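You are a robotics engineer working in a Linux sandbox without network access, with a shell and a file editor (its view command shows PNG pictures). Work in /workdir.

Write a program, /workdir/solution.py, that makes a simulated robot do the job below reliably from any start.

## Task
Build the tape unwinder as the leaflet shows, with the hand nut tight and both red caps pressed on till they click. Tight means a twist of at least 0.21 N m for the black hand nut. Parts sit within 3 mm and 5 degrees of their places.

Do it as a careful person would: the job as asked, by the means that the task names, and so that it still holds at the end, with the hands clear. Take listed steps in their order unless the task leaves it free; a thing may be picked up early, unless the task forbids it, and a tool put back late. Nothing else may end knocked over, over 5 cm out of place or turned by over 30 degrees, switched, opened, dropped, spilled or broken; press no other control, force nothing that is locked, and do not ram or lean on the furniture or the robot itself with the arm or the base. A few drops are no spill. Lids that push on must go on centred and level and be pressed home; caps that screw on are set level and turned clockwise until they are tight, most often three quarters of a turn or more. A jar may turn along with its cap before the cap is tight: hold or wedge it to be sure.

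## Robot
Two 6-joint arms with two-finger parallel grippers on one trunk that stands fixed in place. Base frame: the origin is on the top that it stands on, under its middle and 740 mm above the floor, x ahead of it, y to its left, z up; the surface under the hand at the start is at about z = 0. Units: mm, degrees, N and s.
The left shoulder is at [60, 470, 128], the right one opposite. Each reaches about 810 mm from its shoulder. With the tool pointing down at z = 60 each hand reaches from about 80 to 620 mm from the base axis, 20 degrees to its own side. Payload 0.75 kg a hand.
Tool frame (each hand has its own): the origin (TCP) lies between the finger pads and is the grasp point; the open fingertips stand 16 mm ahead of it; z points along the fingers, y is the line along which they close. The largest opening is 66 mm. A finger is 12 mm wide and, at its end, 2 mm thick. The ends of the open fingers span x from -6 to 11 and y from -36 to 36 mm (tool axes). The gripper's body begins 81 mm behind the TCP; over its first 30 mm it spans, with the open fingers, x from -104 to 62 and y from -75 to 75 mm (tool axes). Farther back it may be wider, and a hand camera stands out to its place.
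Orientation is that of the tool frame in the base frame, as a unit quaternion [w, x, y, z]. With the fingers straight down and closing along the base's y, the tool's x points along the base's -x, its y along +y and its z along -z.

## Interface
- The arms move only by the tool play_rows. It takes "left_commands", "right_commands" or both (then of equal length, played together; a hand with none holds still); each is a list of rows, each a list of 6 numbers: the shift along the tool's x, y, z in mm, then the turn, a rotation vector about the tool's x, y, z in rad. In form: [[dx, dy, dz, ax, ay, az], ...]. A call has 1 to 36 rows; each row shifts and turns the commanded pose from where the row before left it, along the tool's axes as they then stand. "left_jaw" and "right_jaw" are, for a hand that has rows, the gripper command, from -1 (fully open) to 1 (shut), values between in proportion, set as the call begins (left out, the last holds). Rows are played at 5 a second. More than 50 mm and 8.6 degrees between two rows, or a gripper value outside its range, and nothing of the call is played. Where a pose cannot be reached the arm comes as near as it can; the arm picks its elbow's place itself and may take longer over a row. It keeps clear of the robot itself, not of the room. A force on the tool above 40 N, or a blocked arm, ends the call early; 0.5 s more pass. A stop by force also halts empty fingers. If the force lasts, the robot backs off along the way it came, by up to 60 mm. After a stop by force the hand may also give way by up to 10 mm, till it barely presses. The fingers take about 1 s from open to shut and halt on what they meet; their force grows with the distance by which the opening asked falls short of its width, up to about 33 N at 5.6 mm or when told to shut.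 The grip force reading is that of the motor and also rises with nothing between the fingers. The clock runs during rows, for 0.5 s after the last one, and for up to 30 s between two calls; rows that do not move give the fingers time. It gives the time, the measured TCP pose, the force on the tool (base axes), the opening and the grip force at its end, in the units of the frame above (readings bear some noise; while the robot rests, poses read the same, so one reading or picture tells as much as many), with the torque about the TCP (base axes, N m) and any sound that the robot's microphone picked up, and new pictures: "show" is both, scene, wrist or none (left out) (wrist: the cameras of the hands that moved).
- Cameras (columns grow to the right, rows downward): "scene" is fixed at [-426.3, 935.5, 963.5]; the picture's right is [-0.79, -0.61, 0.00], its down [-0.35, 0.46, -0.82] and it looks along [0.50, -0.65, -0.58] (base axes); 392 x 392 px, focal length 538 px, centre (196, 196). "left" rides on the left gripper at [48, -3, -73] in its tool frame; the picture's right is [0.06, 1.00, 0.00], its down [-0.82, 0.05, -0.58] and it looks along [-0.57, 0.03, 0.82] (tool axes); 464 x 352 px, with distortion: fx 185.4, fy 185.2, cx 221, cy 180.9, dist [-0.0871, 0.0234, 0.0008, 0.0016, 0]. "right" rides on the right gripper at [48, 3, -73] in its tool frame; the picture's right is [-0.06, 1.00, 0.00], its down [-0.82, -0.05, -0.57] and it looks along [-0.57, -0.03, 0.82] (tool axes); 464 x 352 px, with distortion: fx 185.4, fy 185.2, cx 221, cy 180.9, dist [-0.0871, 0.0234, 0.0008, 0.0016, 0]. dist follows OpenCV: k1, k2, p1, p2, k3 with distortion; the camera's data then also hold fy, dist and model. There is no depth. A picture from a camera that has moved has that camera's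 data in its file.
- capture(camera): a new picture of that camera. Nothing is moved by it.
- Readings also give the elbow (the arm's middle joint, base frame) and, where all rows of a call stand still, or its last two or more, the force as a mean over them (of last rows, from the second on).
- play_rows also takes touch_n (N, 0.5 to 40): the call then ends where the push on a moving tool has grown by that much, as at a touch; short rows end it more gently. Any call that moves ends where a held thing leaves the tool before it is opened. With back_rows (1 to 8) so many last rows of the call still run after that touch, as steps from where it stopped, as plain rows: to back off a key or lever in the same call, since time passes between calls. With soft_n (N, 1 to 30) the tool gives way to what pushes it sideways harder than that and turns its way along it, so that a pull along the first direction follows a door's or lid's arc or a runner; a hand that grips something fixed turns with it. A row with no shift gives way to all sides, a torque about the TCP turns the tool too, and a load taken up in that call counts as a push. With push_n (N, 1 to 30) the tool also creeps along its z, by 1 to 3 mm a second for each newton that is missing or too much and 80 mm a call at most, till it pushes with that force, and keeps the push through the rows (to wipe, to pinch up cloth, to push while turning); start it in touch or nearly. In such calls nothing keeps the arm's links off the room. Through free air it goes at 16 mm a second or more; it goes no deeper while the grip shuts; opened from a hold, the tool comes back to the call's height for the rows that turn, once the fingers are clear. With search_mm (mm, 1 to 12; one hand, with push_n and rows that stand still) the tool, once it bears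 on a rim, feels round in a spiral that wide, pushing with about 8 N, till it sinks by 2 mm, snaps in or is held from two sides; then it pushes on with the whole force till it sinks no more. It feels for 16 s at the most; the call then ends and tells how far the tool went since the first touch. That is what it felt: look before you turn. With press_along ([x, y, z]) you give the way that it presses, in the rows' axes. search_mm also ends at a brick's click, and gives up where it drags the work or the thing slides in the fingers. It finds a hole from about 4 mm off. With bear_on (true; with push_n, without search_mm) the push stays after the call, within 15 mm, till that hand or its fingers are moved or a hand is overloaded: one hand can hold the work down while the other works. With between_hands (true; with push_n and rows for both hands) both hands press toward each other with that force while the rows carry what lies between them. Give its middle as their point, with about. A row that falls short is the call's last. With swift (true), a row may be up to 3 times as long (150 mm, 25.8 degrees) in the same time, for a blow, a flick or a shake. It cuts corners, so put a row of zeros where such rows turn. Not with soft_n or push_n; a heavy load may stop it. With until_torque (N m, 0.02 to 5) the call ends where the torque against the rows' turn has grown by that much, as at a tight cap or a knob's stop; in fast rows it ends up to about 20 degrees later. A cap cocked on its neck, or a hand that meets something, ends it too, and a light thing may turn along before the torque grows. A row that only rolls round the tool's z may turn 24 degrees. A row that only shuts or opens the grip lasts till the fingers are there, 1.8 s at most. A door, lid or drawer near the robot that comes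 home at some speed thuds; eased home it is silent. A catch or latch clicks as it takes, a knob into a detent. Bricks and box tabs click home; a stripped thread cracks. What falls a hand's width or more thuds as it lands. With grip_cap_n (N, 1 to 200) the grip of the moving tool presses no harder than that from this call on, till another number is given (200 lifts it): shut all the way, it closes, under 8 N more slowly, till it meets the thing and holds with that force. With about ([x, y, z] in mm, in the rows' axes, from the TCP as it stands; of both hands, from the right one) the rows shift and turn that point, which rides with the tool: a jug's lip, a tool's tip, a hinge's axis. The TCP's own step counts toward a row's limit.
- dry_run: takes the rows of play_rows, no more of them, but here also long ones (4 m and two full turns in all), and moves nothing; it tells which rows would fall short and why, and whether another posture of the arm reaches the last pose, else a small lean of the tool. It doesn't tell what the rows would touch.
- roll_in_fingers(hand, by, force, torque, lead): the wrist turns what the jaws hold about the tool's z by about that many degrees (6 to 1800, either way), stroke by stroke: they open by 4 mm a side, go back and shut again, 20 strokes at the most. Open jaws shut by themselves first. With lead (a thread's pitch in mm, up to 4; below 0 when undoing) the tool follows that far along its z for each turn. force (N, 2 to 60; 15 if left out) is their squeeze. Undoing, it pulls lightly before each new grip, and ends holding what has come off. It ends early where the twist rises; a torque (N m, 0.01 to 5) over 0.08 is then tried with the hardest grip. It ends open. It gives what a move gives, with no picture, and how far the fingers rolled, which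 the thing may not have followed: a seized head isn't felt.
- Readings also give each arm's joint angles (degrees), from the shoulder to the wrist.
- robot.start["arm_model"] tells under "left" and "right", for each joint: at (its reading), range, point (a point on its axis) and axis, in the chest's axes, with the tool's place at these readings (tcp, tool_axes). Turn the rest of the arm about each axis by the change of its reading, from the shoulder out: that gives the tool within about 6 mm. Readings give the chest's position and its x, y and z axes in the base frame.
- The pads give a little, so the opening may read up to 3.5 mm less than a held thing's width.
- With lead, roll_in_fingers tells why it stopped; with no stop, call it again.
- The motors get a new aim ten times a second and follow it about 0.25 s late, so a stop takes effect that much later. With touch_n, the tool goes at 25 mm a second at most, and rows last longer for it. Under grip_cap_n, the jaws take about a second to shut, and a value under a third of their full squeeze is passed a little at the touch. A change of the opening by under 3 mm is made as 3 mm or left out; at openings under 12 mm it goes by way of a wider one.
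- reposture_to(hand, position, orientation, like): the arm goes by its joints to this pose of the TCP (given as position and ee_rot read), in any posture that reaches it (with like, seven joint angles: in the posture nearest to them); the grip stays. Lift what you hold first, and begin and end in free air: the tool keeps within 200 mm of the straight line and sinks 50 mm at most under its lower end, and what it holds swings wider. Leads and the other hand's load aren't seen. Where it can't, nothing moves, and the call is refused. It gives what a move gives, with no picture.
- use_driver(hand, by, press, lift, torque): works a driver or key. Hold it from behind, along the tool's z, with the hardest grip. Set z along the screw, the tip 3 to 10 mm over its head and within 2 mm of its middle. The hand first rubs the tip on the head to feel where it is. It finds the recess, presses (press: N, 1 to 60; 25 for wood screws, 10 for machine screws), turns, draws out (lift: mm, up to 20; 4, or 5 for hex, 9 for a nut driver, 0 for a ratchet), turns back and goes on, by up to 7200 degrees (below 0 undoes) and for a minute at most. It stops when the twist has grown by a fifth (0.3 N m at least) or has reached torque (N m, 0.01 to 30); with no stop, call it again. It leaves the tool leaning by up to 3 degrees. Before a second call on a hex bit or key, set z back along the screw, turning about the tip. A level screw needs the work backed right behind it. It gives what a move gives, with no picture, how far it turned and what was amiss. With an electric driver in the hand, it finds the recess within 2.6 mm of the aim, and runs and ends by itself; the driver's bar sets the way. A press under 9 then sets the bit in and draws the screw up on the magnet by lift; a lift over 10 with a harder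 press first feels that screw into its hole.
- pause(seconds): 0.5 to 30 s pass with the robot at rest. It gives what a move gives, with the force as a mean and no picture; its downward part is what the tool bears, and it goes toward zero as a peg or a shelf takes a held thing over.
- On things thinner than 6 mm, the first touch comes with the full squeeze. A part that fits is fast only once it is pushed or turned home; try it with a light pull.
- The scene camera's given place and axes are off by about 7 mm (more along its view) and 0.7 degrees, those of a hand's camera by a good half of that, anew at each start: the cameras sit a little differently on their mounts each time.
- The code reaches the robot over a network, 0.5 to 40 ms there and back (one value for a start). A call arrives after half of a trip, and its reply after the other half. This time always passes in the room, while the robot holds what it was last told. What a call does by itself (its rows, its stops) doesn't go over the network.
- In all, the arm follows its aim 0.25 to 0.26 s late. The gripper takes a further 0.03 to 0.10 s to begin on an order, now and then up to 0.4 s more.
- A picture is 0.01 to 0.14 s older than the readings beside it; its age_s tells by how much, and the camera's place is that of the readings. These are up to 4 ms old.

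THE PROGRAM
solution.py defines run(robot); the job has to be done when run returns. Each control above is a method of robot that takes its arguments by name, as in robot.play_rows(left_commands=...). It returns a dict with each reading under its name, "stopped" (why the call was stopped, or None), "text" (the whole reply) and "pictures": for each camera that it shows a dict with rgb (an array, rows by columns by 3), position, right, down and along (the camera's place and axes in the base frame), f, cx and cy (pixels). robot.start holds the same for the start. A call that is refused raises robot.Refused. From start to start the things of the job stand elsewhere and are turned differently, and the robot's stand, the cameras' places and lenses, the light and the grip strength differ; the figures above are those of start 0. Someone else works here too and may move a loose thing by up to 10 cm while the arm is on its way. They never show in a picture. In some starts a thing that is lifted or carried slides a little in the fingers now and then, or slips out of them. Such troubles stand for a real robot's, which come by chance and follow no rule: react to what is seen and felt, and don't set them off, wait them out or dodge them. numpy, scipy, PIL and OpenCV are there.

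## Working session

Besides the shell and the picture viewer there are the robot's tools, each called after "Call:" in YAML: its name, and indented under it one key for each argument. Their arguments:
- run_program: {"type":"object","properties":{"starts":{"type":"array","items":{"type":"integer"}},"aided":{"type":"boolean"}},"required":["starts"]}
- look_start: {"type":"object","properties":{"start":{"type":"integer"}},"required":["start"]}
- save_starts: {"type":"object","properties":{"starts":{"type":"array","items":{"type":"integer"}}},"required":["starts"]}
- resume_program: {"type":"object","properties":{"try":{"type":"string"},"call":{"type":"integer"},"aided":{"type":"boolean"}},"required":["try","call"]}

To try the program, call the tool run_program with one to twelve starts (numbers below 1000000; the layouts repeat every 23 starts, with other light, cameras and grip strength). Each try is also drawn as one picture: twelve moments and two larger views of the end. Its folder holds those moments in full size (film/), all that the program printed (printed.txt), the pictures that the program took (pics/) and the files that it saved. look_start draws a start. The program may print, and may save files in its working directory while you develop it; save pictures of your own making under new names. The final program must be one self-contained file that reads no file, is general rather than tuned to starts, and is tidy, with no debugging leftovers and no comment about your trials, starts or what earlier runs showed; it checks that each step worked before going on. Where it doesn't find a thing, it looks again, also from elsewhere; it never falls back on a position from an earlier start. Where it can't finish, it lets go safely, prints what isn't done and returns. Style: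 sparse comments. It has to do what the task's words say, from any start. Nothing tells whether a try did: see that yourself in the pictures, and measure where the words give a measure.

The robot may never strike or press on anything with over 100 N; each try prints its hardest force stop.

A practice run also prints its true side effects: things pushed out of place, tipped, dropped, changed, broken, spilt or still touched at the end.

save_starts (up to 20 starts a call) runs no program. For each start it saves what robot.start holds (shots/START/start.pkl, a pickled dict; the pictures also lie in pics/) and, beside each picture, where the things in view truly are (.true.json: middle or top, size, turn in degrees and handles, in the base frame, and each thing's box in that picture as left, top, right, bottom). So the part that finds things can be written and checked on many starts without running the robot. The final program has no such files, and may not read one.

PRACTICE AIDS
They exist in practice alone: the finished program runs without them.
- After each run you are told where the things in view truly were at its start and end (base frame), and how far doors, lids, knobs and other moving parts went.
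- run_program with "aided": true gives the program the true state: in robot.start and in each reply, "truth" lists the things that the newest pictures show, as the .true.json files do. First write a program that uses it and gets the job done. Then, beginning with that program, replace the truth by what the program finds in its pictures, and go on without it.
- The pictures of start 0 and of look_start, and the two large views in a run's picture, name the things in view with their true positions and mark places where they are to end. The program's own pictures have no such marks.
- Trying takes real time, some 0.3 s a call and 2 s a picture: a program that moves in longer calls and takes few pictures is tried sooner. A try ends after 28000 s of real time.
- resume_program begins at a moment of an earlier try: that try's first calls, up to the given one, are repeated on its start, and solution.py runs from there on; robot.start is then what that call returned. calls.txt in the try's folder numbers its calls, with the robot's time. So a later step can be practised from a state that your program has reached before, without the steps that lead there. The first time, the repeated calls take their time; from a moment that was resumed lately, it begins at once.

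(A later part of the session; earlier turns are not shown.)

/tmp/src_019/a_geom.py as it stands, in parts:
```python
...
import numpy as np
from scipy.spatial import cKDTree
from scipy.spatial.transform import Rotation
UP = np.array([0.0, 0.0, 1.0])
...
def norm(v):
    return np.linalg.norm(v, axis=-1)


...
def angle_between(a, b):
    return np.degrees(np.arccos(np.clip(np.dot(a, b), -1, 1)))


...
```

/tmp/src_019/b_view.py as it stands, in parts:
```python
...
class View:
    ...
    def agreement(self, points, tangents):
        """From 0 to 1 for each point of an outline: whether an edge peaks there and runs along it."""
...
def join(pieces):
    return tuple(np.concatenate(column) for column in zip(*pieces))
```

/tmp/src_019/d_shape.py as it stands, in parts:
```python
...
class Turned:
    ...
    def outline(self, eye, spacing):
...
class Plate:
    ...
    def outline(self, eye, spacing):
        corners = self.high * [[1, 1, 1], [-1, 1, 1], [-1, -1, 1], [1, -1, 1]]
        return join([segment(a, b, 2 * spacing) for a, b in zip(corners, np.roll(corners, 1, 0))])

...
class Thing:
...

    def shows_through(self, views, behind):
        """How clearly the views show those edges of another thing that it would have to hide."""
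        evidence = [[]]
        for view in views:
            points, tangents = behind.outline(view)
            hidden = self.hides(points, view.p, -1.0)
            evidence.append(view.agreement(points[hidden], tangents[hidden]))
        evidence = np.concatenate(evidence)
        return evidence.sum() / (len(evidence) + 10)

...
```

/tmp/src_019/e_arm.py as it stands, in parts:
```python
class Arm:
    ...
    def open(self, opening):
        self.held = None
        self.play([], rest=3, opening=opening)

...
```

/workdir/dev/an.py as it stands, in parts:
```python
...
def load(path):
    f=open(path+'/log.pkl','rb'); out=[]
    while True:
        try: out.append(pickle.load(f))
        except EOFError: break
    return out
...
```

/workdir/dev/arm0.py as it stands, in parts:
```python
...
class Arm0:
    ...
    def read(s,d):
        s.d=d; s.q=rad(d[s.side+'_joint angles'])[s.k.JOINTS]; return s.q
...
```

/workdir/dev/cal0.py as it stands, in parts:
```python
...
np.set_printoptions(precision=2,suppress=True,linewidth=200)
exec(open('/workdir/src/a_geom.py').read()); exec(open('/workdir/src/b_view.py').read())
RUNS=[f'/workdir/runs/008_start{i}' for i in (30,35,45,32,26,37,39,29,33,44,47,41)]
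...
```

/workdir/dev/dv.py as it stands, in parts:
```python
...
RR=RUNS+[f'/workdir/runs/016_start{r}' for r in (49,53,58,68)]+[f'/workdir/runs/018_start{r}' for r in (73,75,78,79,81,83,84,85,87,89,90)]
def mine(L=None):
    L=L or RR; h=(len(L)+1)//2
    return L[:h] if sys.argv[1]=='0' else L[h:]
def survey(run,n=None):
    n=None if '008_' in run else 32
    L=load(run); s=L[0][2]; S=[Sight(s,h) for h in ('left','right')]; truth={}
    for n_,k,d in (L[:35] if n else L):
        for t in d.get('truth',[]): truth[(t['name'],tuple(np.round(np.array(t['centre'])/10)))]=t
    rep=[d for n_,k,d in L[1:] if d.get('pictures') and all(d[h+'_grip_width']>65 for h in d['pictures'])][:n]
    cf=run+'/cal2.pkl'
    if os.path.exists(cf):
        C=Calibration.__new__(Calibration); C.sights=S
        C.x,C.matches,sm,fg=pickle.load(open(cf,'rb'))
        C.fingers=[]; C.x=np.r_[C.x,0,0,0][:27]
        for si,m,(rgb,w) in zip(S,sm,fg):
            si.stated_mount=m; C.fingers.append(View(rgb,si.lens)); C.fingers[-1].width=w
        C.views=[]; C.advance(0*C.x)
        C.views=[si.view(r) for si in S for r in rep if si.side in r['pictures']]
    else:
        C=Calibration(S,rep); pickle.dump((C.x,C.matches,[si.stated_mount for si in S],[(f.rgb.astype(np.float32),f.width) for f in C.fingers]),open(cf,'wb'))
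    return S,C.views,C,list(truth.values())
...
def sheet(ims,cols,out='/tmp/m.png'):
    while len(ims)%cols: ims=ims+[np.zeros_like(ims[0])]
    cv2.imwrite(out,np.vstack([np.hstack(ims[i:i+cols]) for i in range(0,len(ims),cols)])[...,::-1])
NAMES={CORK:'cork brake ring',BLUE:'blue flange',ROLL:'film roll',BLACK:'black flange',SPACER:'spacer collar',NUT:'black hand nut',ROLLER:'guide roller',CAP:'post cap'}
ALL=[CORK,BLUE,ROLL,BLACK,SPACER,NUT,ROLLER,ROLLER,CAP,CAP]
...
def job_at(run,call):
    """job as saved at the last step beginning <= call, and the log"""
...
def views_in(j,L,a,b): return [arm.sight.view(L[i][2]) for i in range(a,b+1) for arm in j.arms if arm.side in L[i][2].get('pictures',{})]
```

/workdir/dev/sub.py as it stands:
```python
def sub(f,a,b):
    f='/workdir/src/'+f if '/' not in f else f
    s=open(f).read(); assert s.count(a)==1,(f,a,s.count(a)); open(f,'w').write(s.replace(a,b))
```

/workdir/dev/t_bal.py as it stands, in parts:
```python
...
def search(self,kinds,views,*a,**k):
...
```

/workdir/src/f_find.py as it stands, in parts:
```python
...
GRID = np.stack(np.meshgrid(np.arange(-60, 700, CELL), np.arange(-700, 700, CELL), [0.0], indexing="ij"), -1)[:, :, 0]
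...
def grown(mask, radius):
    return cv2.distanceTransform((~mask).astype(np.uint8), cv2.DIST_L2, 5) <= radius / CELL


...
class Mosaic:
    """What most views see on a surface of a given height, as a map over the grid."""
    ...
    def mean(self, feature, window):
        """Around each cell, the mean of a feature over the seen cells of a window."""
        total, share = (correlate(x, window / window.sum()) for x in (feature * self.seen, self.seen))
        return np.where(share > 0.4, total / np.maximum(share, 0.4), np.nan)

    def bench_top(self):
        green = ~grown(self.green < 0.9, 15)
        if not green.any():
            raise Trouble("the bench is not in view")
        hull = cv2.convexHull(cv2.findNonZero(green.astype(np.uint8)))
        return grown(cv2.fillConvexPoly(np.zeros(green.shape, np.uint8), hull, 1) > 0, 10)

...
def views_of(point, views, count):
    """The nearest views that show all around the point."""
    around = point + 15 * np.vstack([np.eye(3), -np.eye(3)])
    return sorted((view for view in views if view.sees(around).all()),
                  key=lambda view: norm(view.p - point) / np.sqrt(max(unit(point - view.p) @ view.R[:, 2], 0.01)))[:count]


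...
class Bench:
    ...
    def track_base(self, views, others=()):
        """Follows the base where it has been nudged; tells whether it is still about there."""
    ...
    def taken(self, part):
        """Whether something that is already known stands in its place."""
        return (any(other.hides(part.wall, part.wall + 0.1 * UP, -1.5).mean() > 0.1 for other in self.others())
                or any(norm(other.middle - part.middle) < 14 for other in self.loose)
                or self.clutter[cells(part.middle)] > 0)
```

```bash
cd /workdir && cp -r src /tmp/src_020 && cat dev/t_find.py dev/par.sh dev/an.py && ls runs | tail -30 && du -sh runs && df -h . | tail -1 && free -m
```

```text
exec(open('/workdir/dev/dv.py').read())
NAMES={CORK:'cork brake ring',BLUE:'blue flange',ROLL:'film roll',BLACK:'black flange',SPACER:'spacer collar',NUT:'black hand nut',ROLLER:'guide roller',CAP:'post cap'}
ALL=[CORK,BLUE,ROLL,BLACK,SPACER,NUT,ROLLER,ROLLER,CAP,CAP]
_s=Bench.search
FOUND=[]
def search(self,*a,**k):
    f=_s(self,*a,**k); FOUND.extend(f); return f
Bench.search=search
for run in mine():
    S,V,C,truth=survey(run); t0=time.time(); FOUND.clear()
    B=Bench(C); t1=time.time(); B.take_stock(ALL,V)
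    b=tget(truth,'unwinder base')[0]
    print(run[-10:],'base',(B.base.p-b['centre'])[:2],round((np.degrees(heading(B.base.R[:,0]))-b['yaw']+180)%360-180,1),round(B.base.score(views_of(B.base.p,V,12)),2),'boards',np.array([(min(norm((x.p-t['centre'])[:2]) for t in truth if 'board' in t['name']),x.score(views_of(x.p,V,12))) for x in B.boards]).ravel(),'t',round(t1-t0),round(time.time()-t1))
    out=[]
    for kind in NAMES:
        o=''
        for sc,part in FOUND:
            if part.kind is not kind: continue
            t=min(tget(truth,NAMES[kind]),key=lambda t:norm(part.middle-t['centre'])); d=norm(part.middle-t['centre'])
            if part in B.loose: o+=f" {sc:.2f}"+(f'(e{d:.0f}!)' if d>12 else '')+(f"[{angle_between(part.axis,UP):.0f}/{t['tilt']}]" if abs(angle_between(part.axis,UP)-min(t['tilt'],180-t['tilt']))>4 or t['tilt']>5 else '')
        fs=[sc for sc,part in FOUND if part.kind is kind and part not in B.loose and not any(p.kind is kind and norm(p.middle-part.middle)<14 for p in B.loose)]
        n=sum(p.kind is kind for p in B.loose)
        out.append(f"{kind.name.split()[0] if kind.name[:3] not in ('red','han','gui') else kind.name.split()[1]}{o}{' MISSING' if n<ALL.count(kind) else ''} f{max(fs+[0]):.2f}")
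    print('   ',' | '.join(out))
    pickle.dump((B.top,B.clutter,B.cloud,(B.base.p,B.base.R),[(x.p,x.R) for x in B.boards],[(x.kind.name,x.p,x.R) for x in B.loose]),open(run+'/bench.pkl','wb'))
export OMP_NUM_THREADS=1 OPENBLAS_NUM_THREADS=1
python3 -u $1 0 6 > /tmp/a.txt 2>&1 &
python3 -u $1 6 12 > /tmp/b.txt 2>&1; wait; cat /tmp/a.txt /tmp/b.txt
import sys; sys.path.insert(0,'/workdir/dev')
from lib0 import *
def load(path):
    f=open(path+'/log.pkl','rb'); out=[]
    while True:
        try: out.append(pickle.load(f))
        except EOFError: break
    return out
IDX=[0,1,3,4,5,6]
def poe(m,q):
    R=np.eye(3); t=np.zeros(3)
    for k,i in enumerate(IDX):
        a=np.array(m['axis'][i]); a/=np.linalg.norm(a); p=np.array(m['point'][i])
        Ri=ex(a*np.radians(q[k]-m['at'][i])); t=t+R@(p-Ri@p); R=R@Ri
    return R@np.array(m['tcp'])+t+[0,0,128], R@np.array(m['tool_axes']).T
def camR(c): return np.array([c['right'],c['down'],c['along']]).T
018_start83
018_start84
018_start85
018_start87
018_start89
018_start90
019_start100
019_start101
019_start102
019_start103
019_start104
019_start105
019_start106
019_start107
019_start108
019_start109
019_start110
019_start111
020_start112
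020_start113
020_start114
020_start115
020_start116
020_start117
020_start118
020_start119
020_start120
020_start121
020_start122
020_start123
8.2G	runs
/dev/vda        252G  9.7G   72G  12% /
               total        used        free      shared  buff/cache   available
Mem:            3984         377        3230          13         615        3607
Swap:              0           0           0
```

```bash
cd /workdir && python3 - <<'E'
s=open('dev/dv.py').read()
s=s.replace("n=None if '008_' in run else 32","n=None if '008_' in run else 36 if run.split('/')[-1]>='020' else 32").replace("(L[:35] if n else L)","(L[:n+3] if n else L)")
s=s.replace("def mine(","R20=[f'/workdir/runs/020_start{r}' for r in (112,113,114,116,117,118,119,120,121,122)]\ndef mine(")
open('dev/dv.py','w').write(s)
E
cat > /tmp/g1.py <<'E'
exec(open('/workdir/dev/dv.py').read())
import resource
ims=[]
for run in mine(R20):
    S,V,C,truth=survey(run)
    m=Mosaic(V,12.0); top=m.bench_top()
    pickle.dump((m.colour.astype(np.uint8),m.green,m.seen),open(run+'/mos.pkl','wb'))
    print(run,resource.getrusage(resource.RUSAGE_SELF).ru_maxrss//1024)
E
bash dev/par.sh /tmp/g1.py
```

```text
/workdir/runs/020_start112 451
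/workdir/runs/020_start113 591
/workdir/runs/020_start114 603
/workdir/runs/020_start116 603
/workdir/runs/020_start117 768
/workdir/runs/020_start118 465
/workdir/runs/020_start119 625
/workdir/runs/020_start120 775
/workdir/runs/020_start121 775
/workdir/runs/020_start122 775
```

```bash
cd /workdir && cat > /tmp/g2.py <<'E'
import sys; sys.argv=['','0']
exec(open('/workdir/dev/dv.py').read())
ims=[]
for run in R20:
    col,green,seen=pickle.load(open(run+'/mos.pkl','rb'))
    g=green>=0.9
    core=~grown(~g,5)
    n,lab,st,_=cv2.connectedComponentsWithStats(core.astype(np.uint8),connectivity=4)
    im=(col*seen[...,None]).astype(np.uint8)
    big=[i for i in range(1,n) if st[i,4]>200]
    print(run[-8:],[(st[i,4],GRID[0,st[i,0],1],GRID[0,st[i,0]+st[i,2]-1,1]) for i in big])
    for i in big:
        c,_=cv2.findContours((lab==i).astype(np.uint8),cv2.RETR_EXTERNAL,cv2.CHAIN_APPROX_NONE); cv2.drawContours(im,c,-1,(255,0,255),1)
    ims.append(np.ascontiguousarray(im[::-1,::-1]))
sheet(ims,2)
E
python3 /tmp/g2.py
```

```text
start112 [(np.int32(128087), np.float64(-610.0), np.float64(660.0))]
start113 [(np.int32(126772), np.float64(-700.0), np.float64(574.0)), (np.int32(12671), np.float64(606.0), np.float64(698.0)), (np.int32(443), np.float64(142.0), np.float64(196.0))]
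start114 [(np.int32(128742), np.float64(-610.0), np.float64(662.0)), (np.int32(521), np.float64(482.0), np.float64(532.0))]
start116 [(np.int32(129275), np.float64(-560.0), np.float64(698.0))]
start117 [(np.int32(128854), np.float64(-606.0), np.float64(668.0)), (np.int32(350), np.float64(450.0), np.float64(486.0))]
start118 [(np.int32(123910), np.float64(-608.0), np.float64(662.0)), (np.int32(699), np.float64(574.0), np.float64(634.0))]
start119 [(np.int32(125211), np.float64(-700.0), np.float64(568.0)), (np.int32(12324), np.float64(608.0), np.float64(698.0)), (np.int32(501), np.float64(396.0), np.float64(444.0))]
start120 [(np.int32(126208), np.float64(-700.0), np.float64(566.0)), (np.int32(12488), np.float64(606.0), np.float64(698.0))]
start121 [(np.int32(131528), np.float64(-610.0), np.float64(662.0))]
start122 [(np.int32(124979), np.float64(-606.0), np.float64(666.0))]
```

View /tmp/m.png

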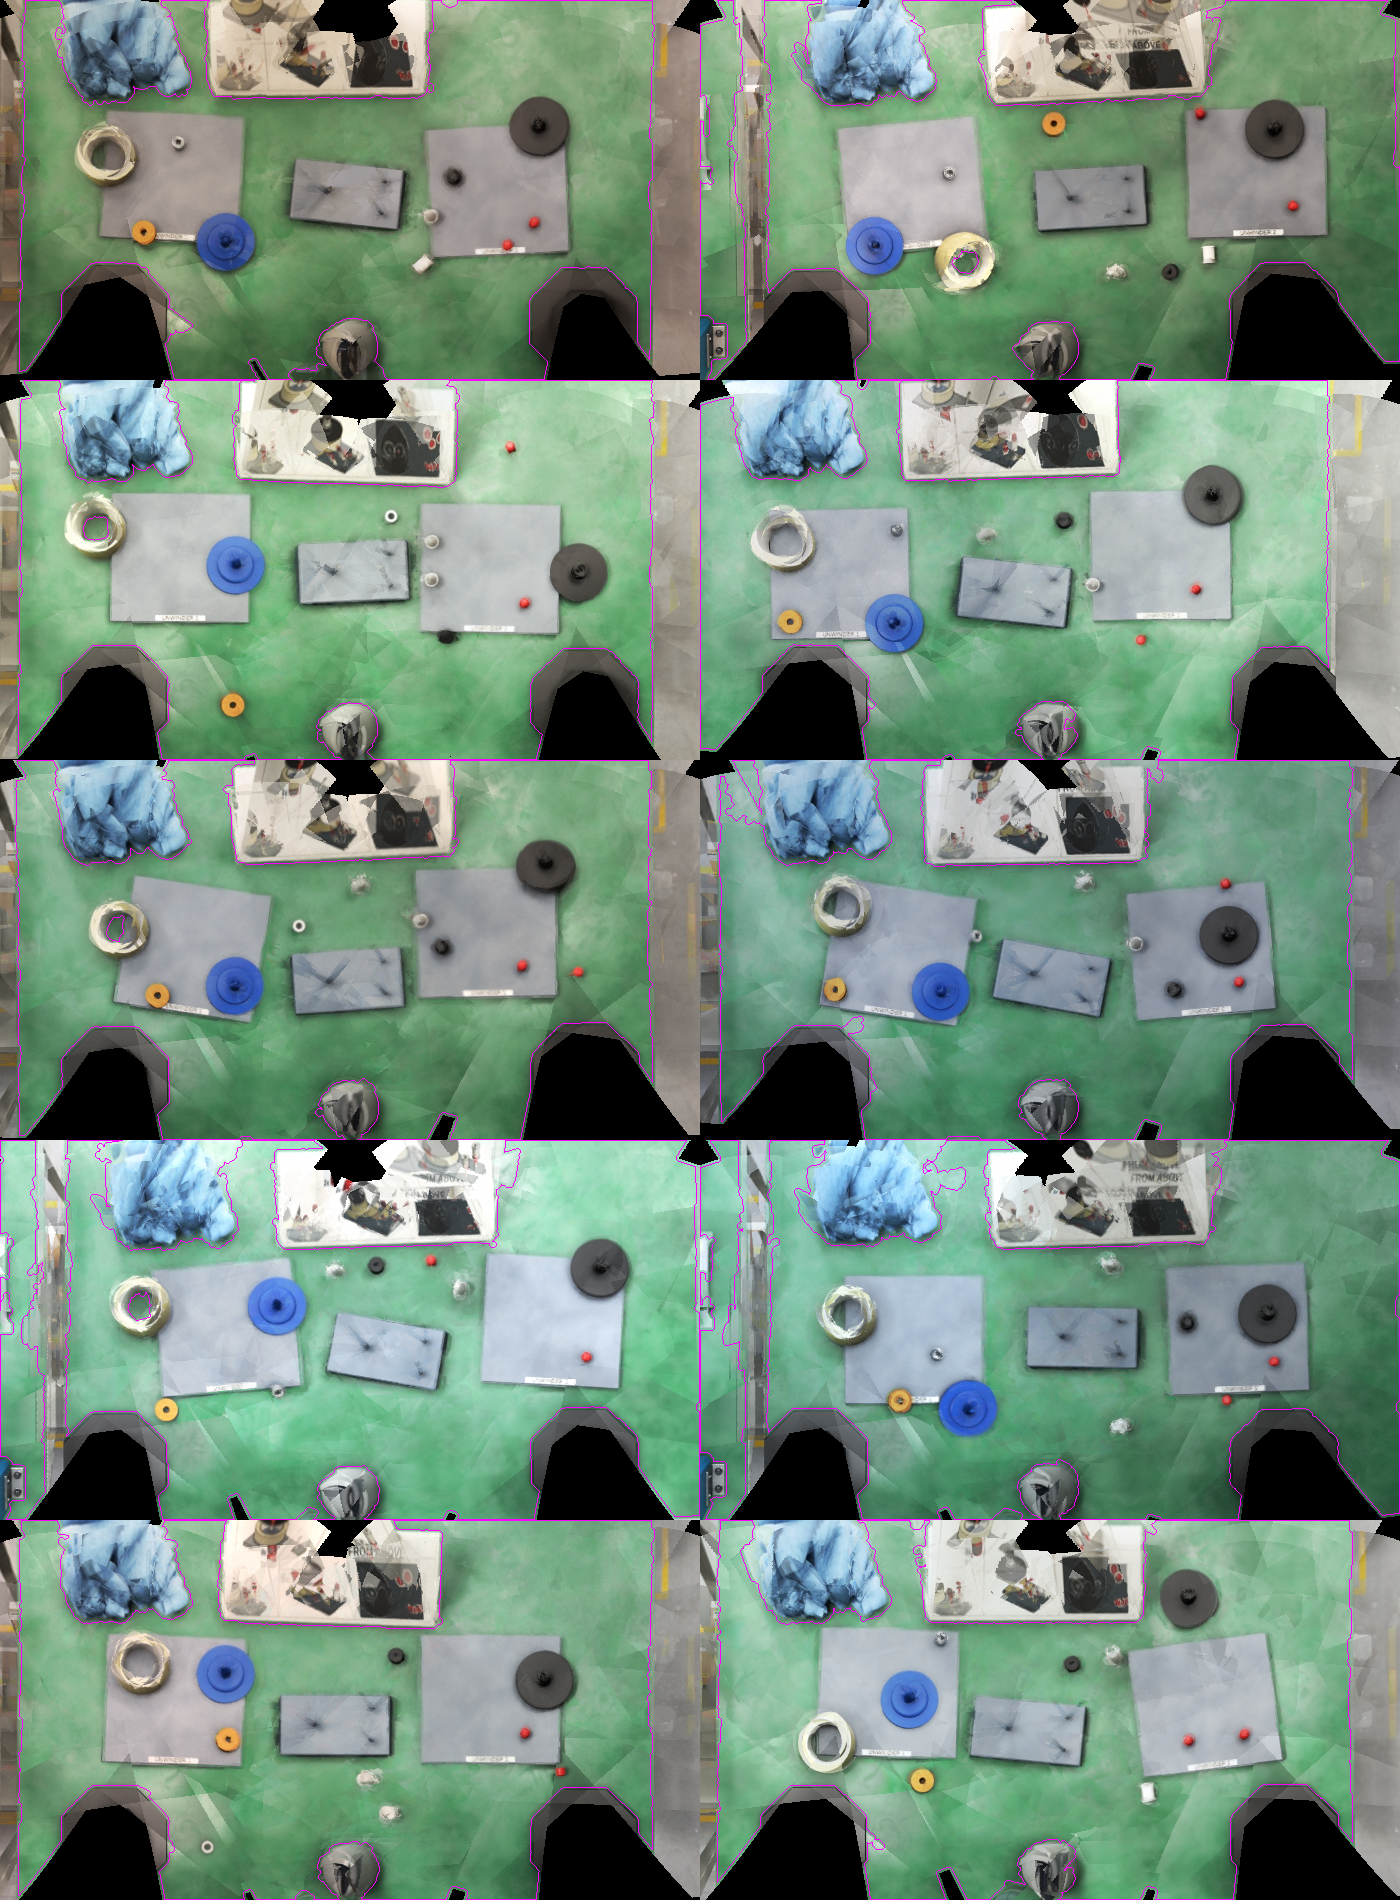

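```bash
cd /workdir && ls -t /tmp/*.py | head -8; grep -l "eig" /tmp/*.py dev/*.py 2>/dev/null; f=$(grep -l "eig" /tmp/*.py | head -1); cat $f; cat dev/sub.py; grep -n "search" runs/020_start117/log.txt | cut -c1-260 | head -60
```

```text
/tmp/g2.py
/tmp/g1.py
/tmp/a.py
/tmp/e.py
/tmp/t.py
/tmp/st.py
/tmp/x.py
/tmp/b.py
/tmp/a.py
/tmp/t11.py
/tmp/t16.py
dev/arm0.py
dev/e7.py
dev/mont.py
dev/t_cal.py
dev/t_plan.py
import pickle,numpy as np
R=[]
for i in (0,1):
    try: R+=pickle.load(open(f'/tmp/bal{i}.pkl','rb'))
    except Exception as e: print(e)
print(len(R))
def feats(rows):
    if not rows: return 0,0,0,0
    ev=np.concatenate([r[2] for r in rows]); plain=ev.sum()/(len(ev)+10)
    ded=[];bal=[];num=den=0
    for px,nm,e in rows:
        d=np.linalg.norm(px[:,None]-px[None],axis=2); w=1/np.exp(-0.5*(d/1.5)**2).sum(1); num+=(w*e).sum(); den+=w.sum()
        a=np.arctan2(nm[:,1],nm[:,0]); 
        A=(nm.T*w)@nm; E=(nm.T*(w*e))@nm
        bal.append((np.linalg.eigvals(np.linalg.solve(A+np.eye(2)*0.5,E)).real.min(),w.sum()))
    bal=np.array(bal)
    return plain,num/(den+5),np.average(bal[:,0],weights=bal[:,1]),np.mean(bal[:,0])
T=[];F=[]
for run,k,sc,d,tilt,taken,rows in R:
    f=feats(rows)
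    (T if d<12 else F).append((f,run,k,round(d),tilt,taken,len(rows)))
for i,n in enumerate(('plain','dedupe','balw','bal')):
    t=np.sort([x[0][i] for x in T if x[3]<7]); f=np.sort([x[0][i] for x in F if not x[5] and x[3]>25])[::-1]
    print(n,'true low',t[:14].round(2),'\n    false high',f[:14].round(2),len(t),len(f))
for x in sorted([x for x in T if x[3]<7],key=lambda x:x[0][2])[:10]: print(np.round(x[0],2),x[1:])
for x in sorted([x for x in F if x[3]>25],key=lambda x:-x[0][2])[:10]: print('F',np.round(x[0],2),x[1:])
def sub(f,a,b):
    f='/workdir/src/'+f if '/' not in f else f
    s=open(f).read(); assert s.count(a)==1,(f,a,s.count(a)); open(f,'w').write(s.replace(a,b))
2:  38    search flange*0.89 roll*0.79 flange*0.62
3:  38    search ring*0.86 collar*0.71 nut*0.70 roller*0.67 roller*0.63 cap*0.62 cap*0.63
5:  42    search *0.85 [226.07 383.6   12.93] tilt 0.0 [([228.0, 384.0, 14.0], 0)]
15:  57    search *0.94 [297.04 254.14  18.4 ] tilt 12.7 [([298.0, 253.0, 19.0], 12)]
30:  94    search *0.78 [247.1  229.56  20.52] tilt 0.0 [([247.0, 229.0, 22.0], 0)]
45: 136    search *0.77 [357.24 458.73  21.79] tilt 7.0 [([360.0, 457.0, 22.0], 7)]
60: 173    search *0.61 [ 491.74 -392.79   22.08] tilt 12.7 [([487.0, -394.0, 20.0], 12)]
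75: 207    search *0.66 [367.48 100.75   6.28] tilt 0.0 [([366.0, 100.0, 6.0], 0)]
90: 237    search *0.72 [ 322.83 -185.72   18.96] tilt 0.0 [([320.0, -186.0, 17.0], 0)]
100: 255    search 0.26 0.18 *0.36 0.29 0.27 0.28 0.32 0.17 0.23 0.30 0.33 0.24 0.17 [ 287.26 -124.64   22.71] tilt 79.1 [([280.0, -122.0, 16.0], 145)]
101: 258    search 0.37 *0.38 0.23 0.30 0.24 0.27 0.30 0.34 0.25 0.15 0.28 0.26 0.22 0.33 0.26 [ 282.47 -121.68   16.99] tilt 147.3 [([280.0, -122.0, 16.0], 145)]
107: 268    search 0.37 0.35 0.20 0.30 0.29 0.17 0.31 0.22 0.08 0.20 *0.33 0.30 0.28 0.17 0.33 0.26 0.30 [ 213.63 -168.61   14.73] tilt 78.7 [([280.0, -122.0, 16.0], 145)]
108: 271    search 0.25 0.43 0.41 0.31 0.26 *0.38 0.42 0.38 0.30 0.24 0.32 [220.45 -33.34  33.5 ] tilt 20.7 [([280.0, -122.0, 16.0], 145)]
109: 274    search 0.23 0.32 0.23 -0.15 0.33 0.25 0.23 0.26 0.65 -0.15 0.36 0.29 0.30 0.25 -0.05 0.22 0.29 *0.41 0.27 0.27 0.23 0.22 0.21 0.25 0.24 0.27 0.33 [232.1   58.74  71.14] tilt 22.2 [([280.0, -122.0, 16.0], 145)]
110: 278    search 0.26 0.28 0.46 0.00 0.07 *0.48 0.41 0.18 0.28 0.36 0.13 0.34 0.18 0.22 0.22 0.18 0.20 0.18 0.17 0.22 0.22 0.33 0.32 0.35 0.30 0.32 0.39 [275.21 -75.36  23.92] tilt 149.6 [([280.0, -122.0, 16.0], 145)]
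112: 303    search 
113: 303    search nut*0.39 nut0.41 nut0.20 nut0.28 nut0.29 nut0.23 nut0.30 nut0.23 nut0.43 nut0.57 nut0.17 nut0.19 nut0.18 nut0.21 nut0.23 nut0.25 nut0.24 nut0.18 nut0.16 nut0.16 nut0.20 nut0.19 nut0.17 nut0.19 nut0.20 nut0.19 roller0.00 roller*0.69 roller*0.
117: 310    search 0.39 0.39 0.16 0.32 0.24 0.22 0.30 0.29 -0.08 0.22 *0.37 0.29 0.29 0.16 0.31 0.26 0.28 [ 378.15 -142.06    8.  ] tilt 180.0 [([280.0, -122.0, 16.0], 145)]
118: 313    search 0.33 0.39 0.26 0.36 0.36 0.25 0.20 0.34 0.37 *0.49 0.11 [ 505.6  -112.15   16.09] tilt 30.9 [([280.0, -122.0, 16.0], 145)]
119: 316    search 0.34 0.35 0.29 0.33 0.19 0.15 0.37 0.36 *0.36 0.33 [504.17 -94.62  20.34] tilt 46.9 [([280.0, -122.0, 16.0], 145)]
122: 323    search 0.36 0.31 0.18 0.32 0.24 0.32 0.04 0.29 0.36 *0.39 0.37 [495.11 -29.3   11.95] tilt 49.5 [([280.0, -122.0, 16.0], 145)]
123: 326    search 0.29 0.12 0.26 0.09 0.26 0.32 0.07 0.25 *0.36 0.29 0.45 [492.72  17.82  10.84] tilt 47.6 [([280.0, -122.0, 16.0], 145)]
124: 330    search 0.34 0.46 0.45 0.32 0.38 0.26 *0.49 0.15 0.30 0.30 0.43 [ 417.71 -122.47   21.77] tilt 43.5 [([280.0, -122.0, 16.0], 145)]
125: 334    search 0.22 0.30 0.18 0.35 0.28 0.31 0.15 0.23 0.41 0.36 *0.45 [487.1  -53.89  19.34] tilt 147.1 [([280.0, -122.0, 16.0], 145)]
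127: 360    search 
128: 360    search nut*0.32 nut0.35 nut0.24 nut0.29 nut0.18 nut0.22 nut0.31 nut0.22 nut0.21 nut0.29 nut0.19 nut0.18 nut0.18 nut0.19 nut0.18 nut0.17 nut0.18 nut0.17 nut0.15 nut0.14 nut0.17 nut0.14 nut0.17 nut0.21 nut0.20 nut0.20 roller*0.68 roller0.52 roller*0.
132: 367    search 0.33 0.34 0.22 0.30 0.30 0.29 0.15 0.31 0.00 0.27 0.20 *0.32 0.30 0.23 0.36 0.28 0.29 [229.69  23.25  74.02] tilt 19.6 [([280.0, -122.0, 16.0], 145)]
133: 371    search 0.21 0.29 0.29 0.00 0.17 0.25 *0.49 0.31 0.14 0.05 0.33 0.22 0.24 0.19 0.03 0.13 0.21 0.17 0.17 0.18 0.19 0.24 0.23 0.22 0.30 0.35 0.21 [ 253.85 -116.01    8.66] tilt 34.3 [([280.0, -122.0, 16.0], 145)]
134: 375    search 0.25 0.42 0.36 0.31 0.27 0.32 0.27 0.32 0.29 -0.03 0.28 0.34 0.35 0.33 0.30 0.34 0.32 *0.37 [284.02  38.88  85.02] tilt 165.6 [([280.0, -122.0, 16.0], 145)]
135: 379    search 0.19 0.44 0.20 0.10 0.24 0.25 0.25 0.07 0.08 *0.40 0.29 0.19 0.17 0.17 0.18 0.04 0.18 0.25 0.19 0.25 0.26 0.20 0.25 0.34 0.28 0.25 0.19 [208.02 -12.46  31.59] tilt 91.1 [([280.0, -122.0, 16.0], 145)]
137: 404    search 
138: 404    search nut0.26 nut0.41 nut0.24 nut0.26 nut0.33 nut0.21 nut0.29 nut0.24 nut0.26 nut0.23 nut0.18 nut0.17 nut0.19 nut0.18 nut0.22 nut0.23 nut0.19 nut0.16 nut0.15 nut0.17 nut0.28 nut0.20 nut0.16 nut0.17 nut0.18 nut0.16 roller*0.70 roller0.00 roller*0.6
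143: 432    search 
144: 432    search nut0.41 nut0.27 nut0.25 nut0.47 nut0.27 nut0.26 nut*0.32 nut0.17 nut0.57 nut0.46 nut0.16 nut0.20 nut0.18 nut0.21 nut0.26 nut0.24 nut0.27 nut0.23 nut0.17 nut0.17 nut0.20 nut0.21 nut0.19 nut0.17 nut0.22 nut0.19 roller0.00 roller*0.70 roller*0.
148: 439    search 0.26 0.36 0.20 0.26 0.26 0.27 0.23 0.31 0.14 0.09 *0.33 0.32 0.18 0.20 0.24 0.26 [ 227.67 -186.08   15.2 ] tilt 87.3 [([280.0, -122.0, 16.0], 145)]
149: 442    search 0.26 0.35 0.36 0.36 0.25 *0.38 0.28 0.41 0.30 0.32 0.30 [ 250.5  -245.26   20.54] tilt 78.2 [([280.0, -122.0, 16.0], 145)]
150: 445    search 0.22 0.43 0.34 0.11 0.03 0.37 0.24 0.28 0.32 0.27 *0.47 [ 228.93 -281.63   10.87] tilt 60.5 [([280.0, -122.0, 16.0], 145)]
151: 448    search 0.30 0.25 *0.39 0.22 0.33 0.31 0.35 0.11 0.36 0.26 0.35 [ 256.09 -136.03   19.48] tilt 38.5 [([280.0, -122.0, 16.0], 145)]
153: 474    search 
154: 474    search nut0.30 nut0.34 nut0.23 nut0.30 nut0.15 nut0.32 nut0.28 nut0.21 nut0.10 nut*0.33 nut0.18 nut0.18 nut0.20 nut0.17 nut0.18 nut0.17 nut0.18 nut0.18 nut0.14 nut0.16 nut0.18 nut0.13 nut0.17 nut0.20 nut0.19 nut0.19 roller*0.70 roller0.52 roller*0.
158: 480    search 0.38 0.30 0.33 0.24 0.36 0.07 0.36 0.20 0.38 *0.41 0.48 [491.44 172.8   14.07] tilt 135.0 [([280.0, -122.0, 16.0], 145)]
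164: 488    search 0.31 0.30 *0.37 0.35 0.30 0.38 0.10 0.25 0.33 0.31 [434.5  224.78  10.25] tilt 113.8 [([280.0, -122.0, 16.0], 145)]
165: 491    search 0.27 -0.07 0.29 *0.36 -0.09 0.31 -0.00 0.35 0.41 0.39 [411.56 168.01  30.17] tilt 136.8 [([280.0, -122.0, 16.0], 145)]
166: 494    search 0.27 0.30 0.32 0.12 -0.02 0.29 0.28 0.33 *0.40 0.36 0.43 [481.54 161.21  22.86] tilt 137.5 [([280.0, -122.0, 16.0], 145)]
167: 497    search 0.30 0.32 *0.32 0.28 0.24 0.35 0.21 0.14 0.29 0.31 [383.03 178.19  18.24] tilt 61.0 [([280.0, -122.0, 16.0], 145)]
169: 522    search 
170: 522    search nut*0.30 nut0.34 nut0.17 nut0.28 nut0.21 nut0.23 nut0.49 nut0.23 nut0.22 nut0.26 nut0.17 nut0.17 nut0.21 nut0.24 nut0.19 nut0.21 nut0.19 nut0.15 nut0.14 nut0.16 nut0.27 nut0.20 nut0.14 nut0.17 nut0.18 nut0.10 roller*0.68 roller0.55 roller*0.
174: 529    search 0.38 0.37 0.24 0.29 0.27 0.27 0.14 0.28 0.06 0.28 0.30 *0.31 0.28 0.21 0.32 0.29 0.29 [228.6   24.86  74.32] tilt 19.9 [([280.0, -122.0, 16.0], 145)]
175: 533    search 0.23 0.33 0.30 0.00 0.14 0.14 0.38 0.50 0.12 0.09 *0.59 0.22 0.21 0.19 0.22 0.11 0.17 0.30 0.17 0.15 0.16 0.24 0.19 0.30 0.27 0.28 0.26 [307.11   0.31  28.9 ] tilt 81.6 [([280.0, -122.0, 16.0], 145)]
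176: 537    search 0.33 0.16 0.11 0.43 0.16 -0.15 0.22 0.19 0.29 0.07 0.45 0.23 0.34 *0.38 0.35 0.34 0.24 0.24 0.23 0.20 0.22 0.33 0.23 0.26 0.25 0.21 0.19 [275.38  64.09  78.27] tilt 35.4 [([280.0, -122.0, 16.0], 145)]
177: 541    search 0.19 0.05 0.21 0.00 0.09 0.24 0.15 *0.38 0.28 0.29 0.28 0.25 0.26 0.17 0.18 0.19 0.19 0.20 0.21 0.22 0.22 0.22 0.31 0.36 0.27 0.30 0.24 [243.64  15.44  81.28] tilt 31.8 [([280.0, -122.0, 16.0], 145)]
179: 566    search 
180: 566    search nut0.39 nut0.25 nut0.29 nut0.28 nut0.30 nut0.20 nut*0.40 nut0.24 nut0.56 nut0.27 nut0.16 nut0.19 nut0.18 nut0.20 nut0.22 nut0.23 nut0.30 nut0.19 nut0.16 nut0.17 nut0.21 nut0.21 nut0.20 nut0.18 nut0.19 nut0.19 roller0.00 roller*0.68 roller*0.
184: 573    search 0.37 0.37 0.19 *0.34 0.27 0.20 0.32 0.28 -0.04 0.12 0.29 0.32 0.30 0.20 0.27 0.27 0.29 [228.35 -23.81  30.44] tilt 61.7 [([280.0, -122.0, 16.0], 145)]
185: 576    search 0.22 0.35 -0.15 0.29 0.33 0.00 0.26 -0.15 0.61 0.28 0.53 0.28 0.32 0.21 -0.08 0.21 0.29 *0.32 0.27 0.30 0.22 0.21 0.16 0.26 0.21 0.28 0.26 [236.21  80.72  85.89] tilt 48.4 [([280.0, -122.0, 16.0], 145)]
186: 580    search 0.23 0.26 *0.57 -0.15 0.31 0.36 0.37 -0.15 0.37 0.12 0.08 0.38 0.34 0.27 0.20 0.16 0.23 0.16 0.18 0.31 0.30 0.36 0.31 0.38 0.01 0.34 0.31 [269.13 -60.88  32.6 ] tilt 31.1 [([280.0, -122.0, 16.0], 145)]
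187: 584    search 0.19 0.36 0.41 0.28 0.25 0.33 0.35 0.28 0.32 0.31 *0.43 0.34 0.35 0.33 0.44 0.32 0.62 0.24 0.25 0.24 0.24 0.19 0.29 0.29 0.28 0.26 0.35 [ 402.05 -138.9    19.24] tilt 114.7 [([280.0, -122.0, 16.0], 145)]
189: 610    search 
190: 610    search nut*0.32 nut0.43 nut0.20 nut0.17 nut0.29 nut0.22 nut0.20 nut0.24 nut0.26 nut0.55 nut0.18 nut0.17 nut0.20 nut0.18 nut0.17 nut0.17 nut0.18 nut0.19 nut0.14 nut0.16 nut0.18 nut0.15 nut0.18 nut0.20 nut0.17 nut0.20 roller*0.68 roller0.46 roller*0.
194: 617    search 0.35 0.36 0.21 0.32 0.35 0.25 0.13 0.28 -0.05 0.29 0.21 *0.33 0.32 0.19 0.27 0.25 0.26 [229.18  23.47  73.79] tilt 19.8 [([280.0, -122.0, 16.0], 145)]
```

```bash
cd /workdir && cat > /tmp/p.py <<'E'
exec(open('/workdir/dev/sub.py').read())
sub('d_shape.py','''    def shows_through(self''','''    def certainty(self, views, others=()):
        """Like its score, but for the direction that has the least evidence: a straight edge is no round part."""
        shares = []
        for view in views:
            points, tangents = self.outline(view, others)
            if len(points) >= 4:
                pixels, normals, _ = view.outline(points, tangents)
                weighted = normals.T / np.exp(-0.5 * (norm(pixels[:, None] - pixels) / 1.5) ** 2).sum(1)
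                shown = weighted * view.agreement(points, tangents) @ normals
                shares.append(eigvalsh(shown, weighted @ normals + np.eye(2) / 2)[0])
        return sum(shares) / max(len(shares), 1.5)

    def shows_through(self''')
sub('a_geom.py','from scipy.spatial import cKDTree','from scipy.linalg import eigvalsh\nfrom scipy.spatial import cKDTree')
E
python3 /tmp/p.py
cat > dev/t_close.py <<'E'
exec(open('/workdir/dev/dv.py').read())
import re
runs=sorted(os.path.basename(r) for r in glob.glob('/workdir/runs/019_*')+glob.glob('/workdir/runs/020_*'))
OUT=[]
for run in runs[int(sys.argv[1]!='0')::2]:
    kind=None; todo=[]
    for line in open(f'/workdir/runs/{run}/log.txt'):
        m=re.match(r'\s*(\d+)\s+===== (.*) t=',line)
        if m: kind=next(k for k in ALL if k.name==m[2])
        m=re.match(r'\s*(\d+)\s+search ([-*\d. ]+) ?\[',line)
        if m and len(m[2].split())>2: todo.append((int(m[1]),kind))
    for call,kind in todo[:7]:
        j,L=job_at(run,call); b=j.bench
        a=call
        while L[a-1][2].get('pictures') and call-a<2: a-=1
        V=views_in(j,L,a,call)
        if len(V)<2: continue
        truth=[t for i in range(a,call+1) for t in L[i][2].get('truth',[]) if t['name']==NAMES[kind]]
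        c=np.mean([v.tool[0]+v.tool[1]@[-40,0,68] for v in V],0)
        b.loose=[p for p in b.loose if p.kind is not kind]
        b.track_base(V)
        others=b.others(); t0=time.time()
        F=b.search([kind],V,norm((GRID-c)[...,:2])<150,[c*[1,1,0]])
        b.loose=others[1:]
        for s,p in F:
            near=views_of(p.middle,V,6) or V
            d,t=min(((norm(p.middle-t['centre']),t['tilt']) for t in truth),default=(999,0))
            OUT.append((run,call,kind.name,s,p.certainty(near,others),d,t,angle_between(p.axis,UP),b.taken(p),len(near),p.p,p.R,p.middle))
        print(run,call,kind.name,round(time.time()-t0),' '.join(f"{'T' if o[5]<9 else ''}{'x' if o[8] else ''}{o[3]:.2f}/{o[4]:.2f}" for o in sorted(OUT[-len(F):],key=lambda o:-o[4])[:5]),'true seen' if truth else '', 'NOT FOUND' if truth and min(o[5] for o in OUT[-len(F):])>9 else '',flush=True)
pickle.dump(OUT,open(f'/tmp/close{sys.argv[1]}.pkl','wb'))
E
timeout 570 bash dev/par.sh dev/t_close.py; cat /tmp/a.txt /tmp/b.txt | wc -l
```

```text
42
```

```bash
sleep 420; pgrep -f t_close; cat /tmp/a.txt /tmp/b.txt | cut -c1-150
```

```text
019_start100 241 spacer collar 12 T0.60/0.57 T0.59/0.56 0.39/0.20 0.36/0.07 0.30/0.05 true seen 
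019_start100 290 hand nut 22 T0.43/0.43 T0.43/0.42 0.25/0.19 0.45/0.09 0.25/0.09 true seen 
019_start100 293 hand nut 3 T0.61/0.61 true seen 
019_start100 566 hand nut 25 x0.35/0.18 0.29/0.17 0.21/0.15 x0.31/0.11 x0.24/0.07 true seen NOT FOUND
019_start100 569 hand nut 23 x0.27/0.07 0.20/0.04 0.30/0.04 0.19/0.04 0.30/0.04 true seen NOT FOUND
019_start104 228 hand nut 24 T0.56/0.54 T0.56/0.54 T0.55/0.54 0.22/0.10 0.36/0.06 true seen 
019_start104 477 hand nut 52 x0.24/0.29 0.26/0.26 0.26/0.25 0.24/0.25 0.36/0.22 true seen NOT FOUND
019_start104 480 hand nut 56 x0.35/0.32 x0.39/0.23 0.18/0.06 0.02/0.05 0.18/0.05 true seen NOT FOUND
019_start104 483 hand nut 46 x0.58/0.45 0.35/0.28 x0.26/0.26 x0.37/0.14 0.19/0.13 true seen NOT FOUND
019_start104 486 hand nut 68 x0.42/0.28 x0.47/0.27 0.32/0.12 0.24/0.11 0.32/0.11 true seen NOT FOUND
019_start104 513 hand nut 54 x0.30/0.24 0.43/0.22 x0.27/0.21 0.38/0.14 0.39/0.14 true seen NOT FOUND
019_start104 516 hand nut 65 x0.41/0.46 x0.31/0.17 x0.53/0.08 0.24/0.06 x0.18/0.05 true seen NOT FOUND
019_start106 302 hand nut 78 0.54/0.56 x0.33/0.26 x0.29/0.18 0.20/0.15 x0.16/0.13  
019_start106 305 hand nut 24 0.57/0.58 0.57/0.58 x0.19/0.23 x0.20/0.18 0.24/0.11  
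019_start101 383 guide roller 15 Tx0.56/0.49 x0.18/0.19 0.20/0.09 0.14/0.08 0.17/0.07 true seen 
019_start101 410 guide roller 13 T0.40/0.37 T0.39/0.35 0.12/0.07 0.07/0.06 -0.10/0.05 true seen 
019_start101 435 guide roller 15 Tx0.57/0.55 T0.47/0.46 T0.44/0.41 0.21/0.15 0.19/0.14 true seen 
019_start103 349 guide roller 17 T0.48/0.24 0.20/0.18 0.18/0.13 0.17/0.11 0.29/0.10 true seen 
019_start103 352 guide roller 15 T0.54/0.53 T0.53/0.52 T0.53/0.52 x0.23/0.19 0.11/0.15 true seen 
019_start103 420 guide roller 13 T0.56/0.54 T0.56/0.53 0.19/0.13 x0.15/0.11 0.34/0.08 true seen 
019_start103 434 guide roller 15 Tx0.64/0.68 T0.57/0.63 0.26/0.24 x0.27/0.23 0.27/0.21 true seen 
019_start103 437 guide roller 15 T0.53/0.55 T0.53/0.52 x0.25/0.20 0.25/0.19 0.21/0.11 true seen 
019_start105 347 guide roller 13 T0.58/0.58 T0.58/0.57 0.15/0.17 0.24/0.09 0.04/0.08 true seen 
019_start105 365 guide roller 13 T0.60/0.60 T0.60/0.60 0.25/0.09 0.22/0.08 0.23/0.04 true seen 
019_start107 311 guide roller 12 T0.47/0.40 T0.46/0.39 0.06/0.10 0.12/0.09 0.15/0.08 true seen 
019_start111 201 spacer collar 11 0.33/0.14 0.32/0.14 0.15/0.11 0.26/0.09 x0.12/0.08 true seen NOT FOUND
019_start111 204 spacer collar 10 0.30/0.14 0.28/0.11 0.11/0.09 0.28/0.08 x0.26/0.07 true seen NOT FOUND
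019_start111 208 spacer collar 12 0.20/0.14 0.32/0.13 0.33/0.12 0.35/0.12 0.44/0.12 true seen NOT FOUND
019_start111 211 spacer collar 13 0.30/0.19 0.29/0.19 x0.42/0.16 0.42/0.14 x0.20/0.09 true seen NOT FOUND
019_start111 239 spacer collar 9 0.46/0.27 0.08/0.13 0.20/0.12 0.13/0.10 0.36/0.10 true seen NOT FOUND
019_start111 244 spacer collar 13 0.12/0.15 0.10/0.15 0.24/0.13 0.21/0.10 0.09/0.10 true seen NOT FOUND
019_start111 247 spacer collar 12 0.36/0.26 0.37/0.24 0.38/0.17 0.36/0.16 0.31/0.16 true seen NOT FOUND
020_start113 268 hand nut 24 T0.45/0.43 x0.37/0.27 x0.30/0.21 x0.41/0.13 0.22/0.09 true seen 
020_start113 380 guide roller 18 T0.50/0.48 0.21/0.12 0.26/0.12 0.21/0.11 0.15/0.11 true seen 
020_start113 383 guide roller 16 T0.52/0.52 T0.51/0.52 T0.44/0.36 x0.27/0.09 0.29/0.06 true seen 
020_start113 406 guide roller 14 T0.50/0.46 T0.49/0.46 0.29/0.08 0.13/0.08 0.11/0.07 true seen 
020_start113 435 guide roller 18 T0.59/0.55 T0.59/0.54 0.26/0.26 0.15/0.11 0.17/0.06 true seen 
020_start117 255 hand nut 24 0.17/0.27 0.16/0.26 x0.31/0.21 0.28/0.15 0.30/0.14 true seen NOT FOUND
020_start117 258 hand nut 29 T0.39/0.35 x0.36/0.34 T0.38/0.33 x0.19/0.29 x0.30/0.24 true seen 
020_start117 268 hand nut 32 T0.37/0.35 T0.37/0.34 x0.35/0.34 x0.23/0.31 0.31/0.27 true seen 
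020_start117 271 hand nut 21 T0.41/0.39 T0.43/0.36 0.32/0.18 x0.37/0.13 0.24/0.09 true seen 
020_start117 274 hand nut 44 x0.25/0.31 x0.21/0.29 x0.21/0.29 x0.25/0.28 0.33/0.11 true seen 
```

```bash
cd /workdir; pgrep -af t_close; wc -l /tmp/a.txt /tmp/b.txt; ls -la /tmp/close*.pkl 2>/dev/null; diff -r /tmp/src_020 src
```

```text
  14 /tmp/a.txt
  28 /tmp/b.txt
  42 total
diff -r /tmp/src_020/a_geom.py src/a_geom.py
10a11
> from scipy.linalg import eigvalsh
diff -r /tmp/src_020/d_shape.py src/d_shape.py
147a148,159
>     def certainty(self, views, others=()):
>         """Like its score, but for the direction that has the least evidence: a straight edge is no round part."""
>         shares = []
>         for view in views:
>             points, tangents = self.outline(view, others)
>             if len(points) >= 4:
>                 pixels, normals, _ = view.outline(points, tangents)
>                 weighted = normals.T / np.exp(-0.5 * (norm(pixels[:, None] - pixels) / 1.5) ** 2).sum(1)
>                 shown = weighted * view.agreement(points, tangents) @ normals
>                 shares.append(eigvalsh(shown, weighted @ normals + np.eye(2) / 2)[0])
>         return sum(shares) / max(len(shares), 1.5)
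> 
```

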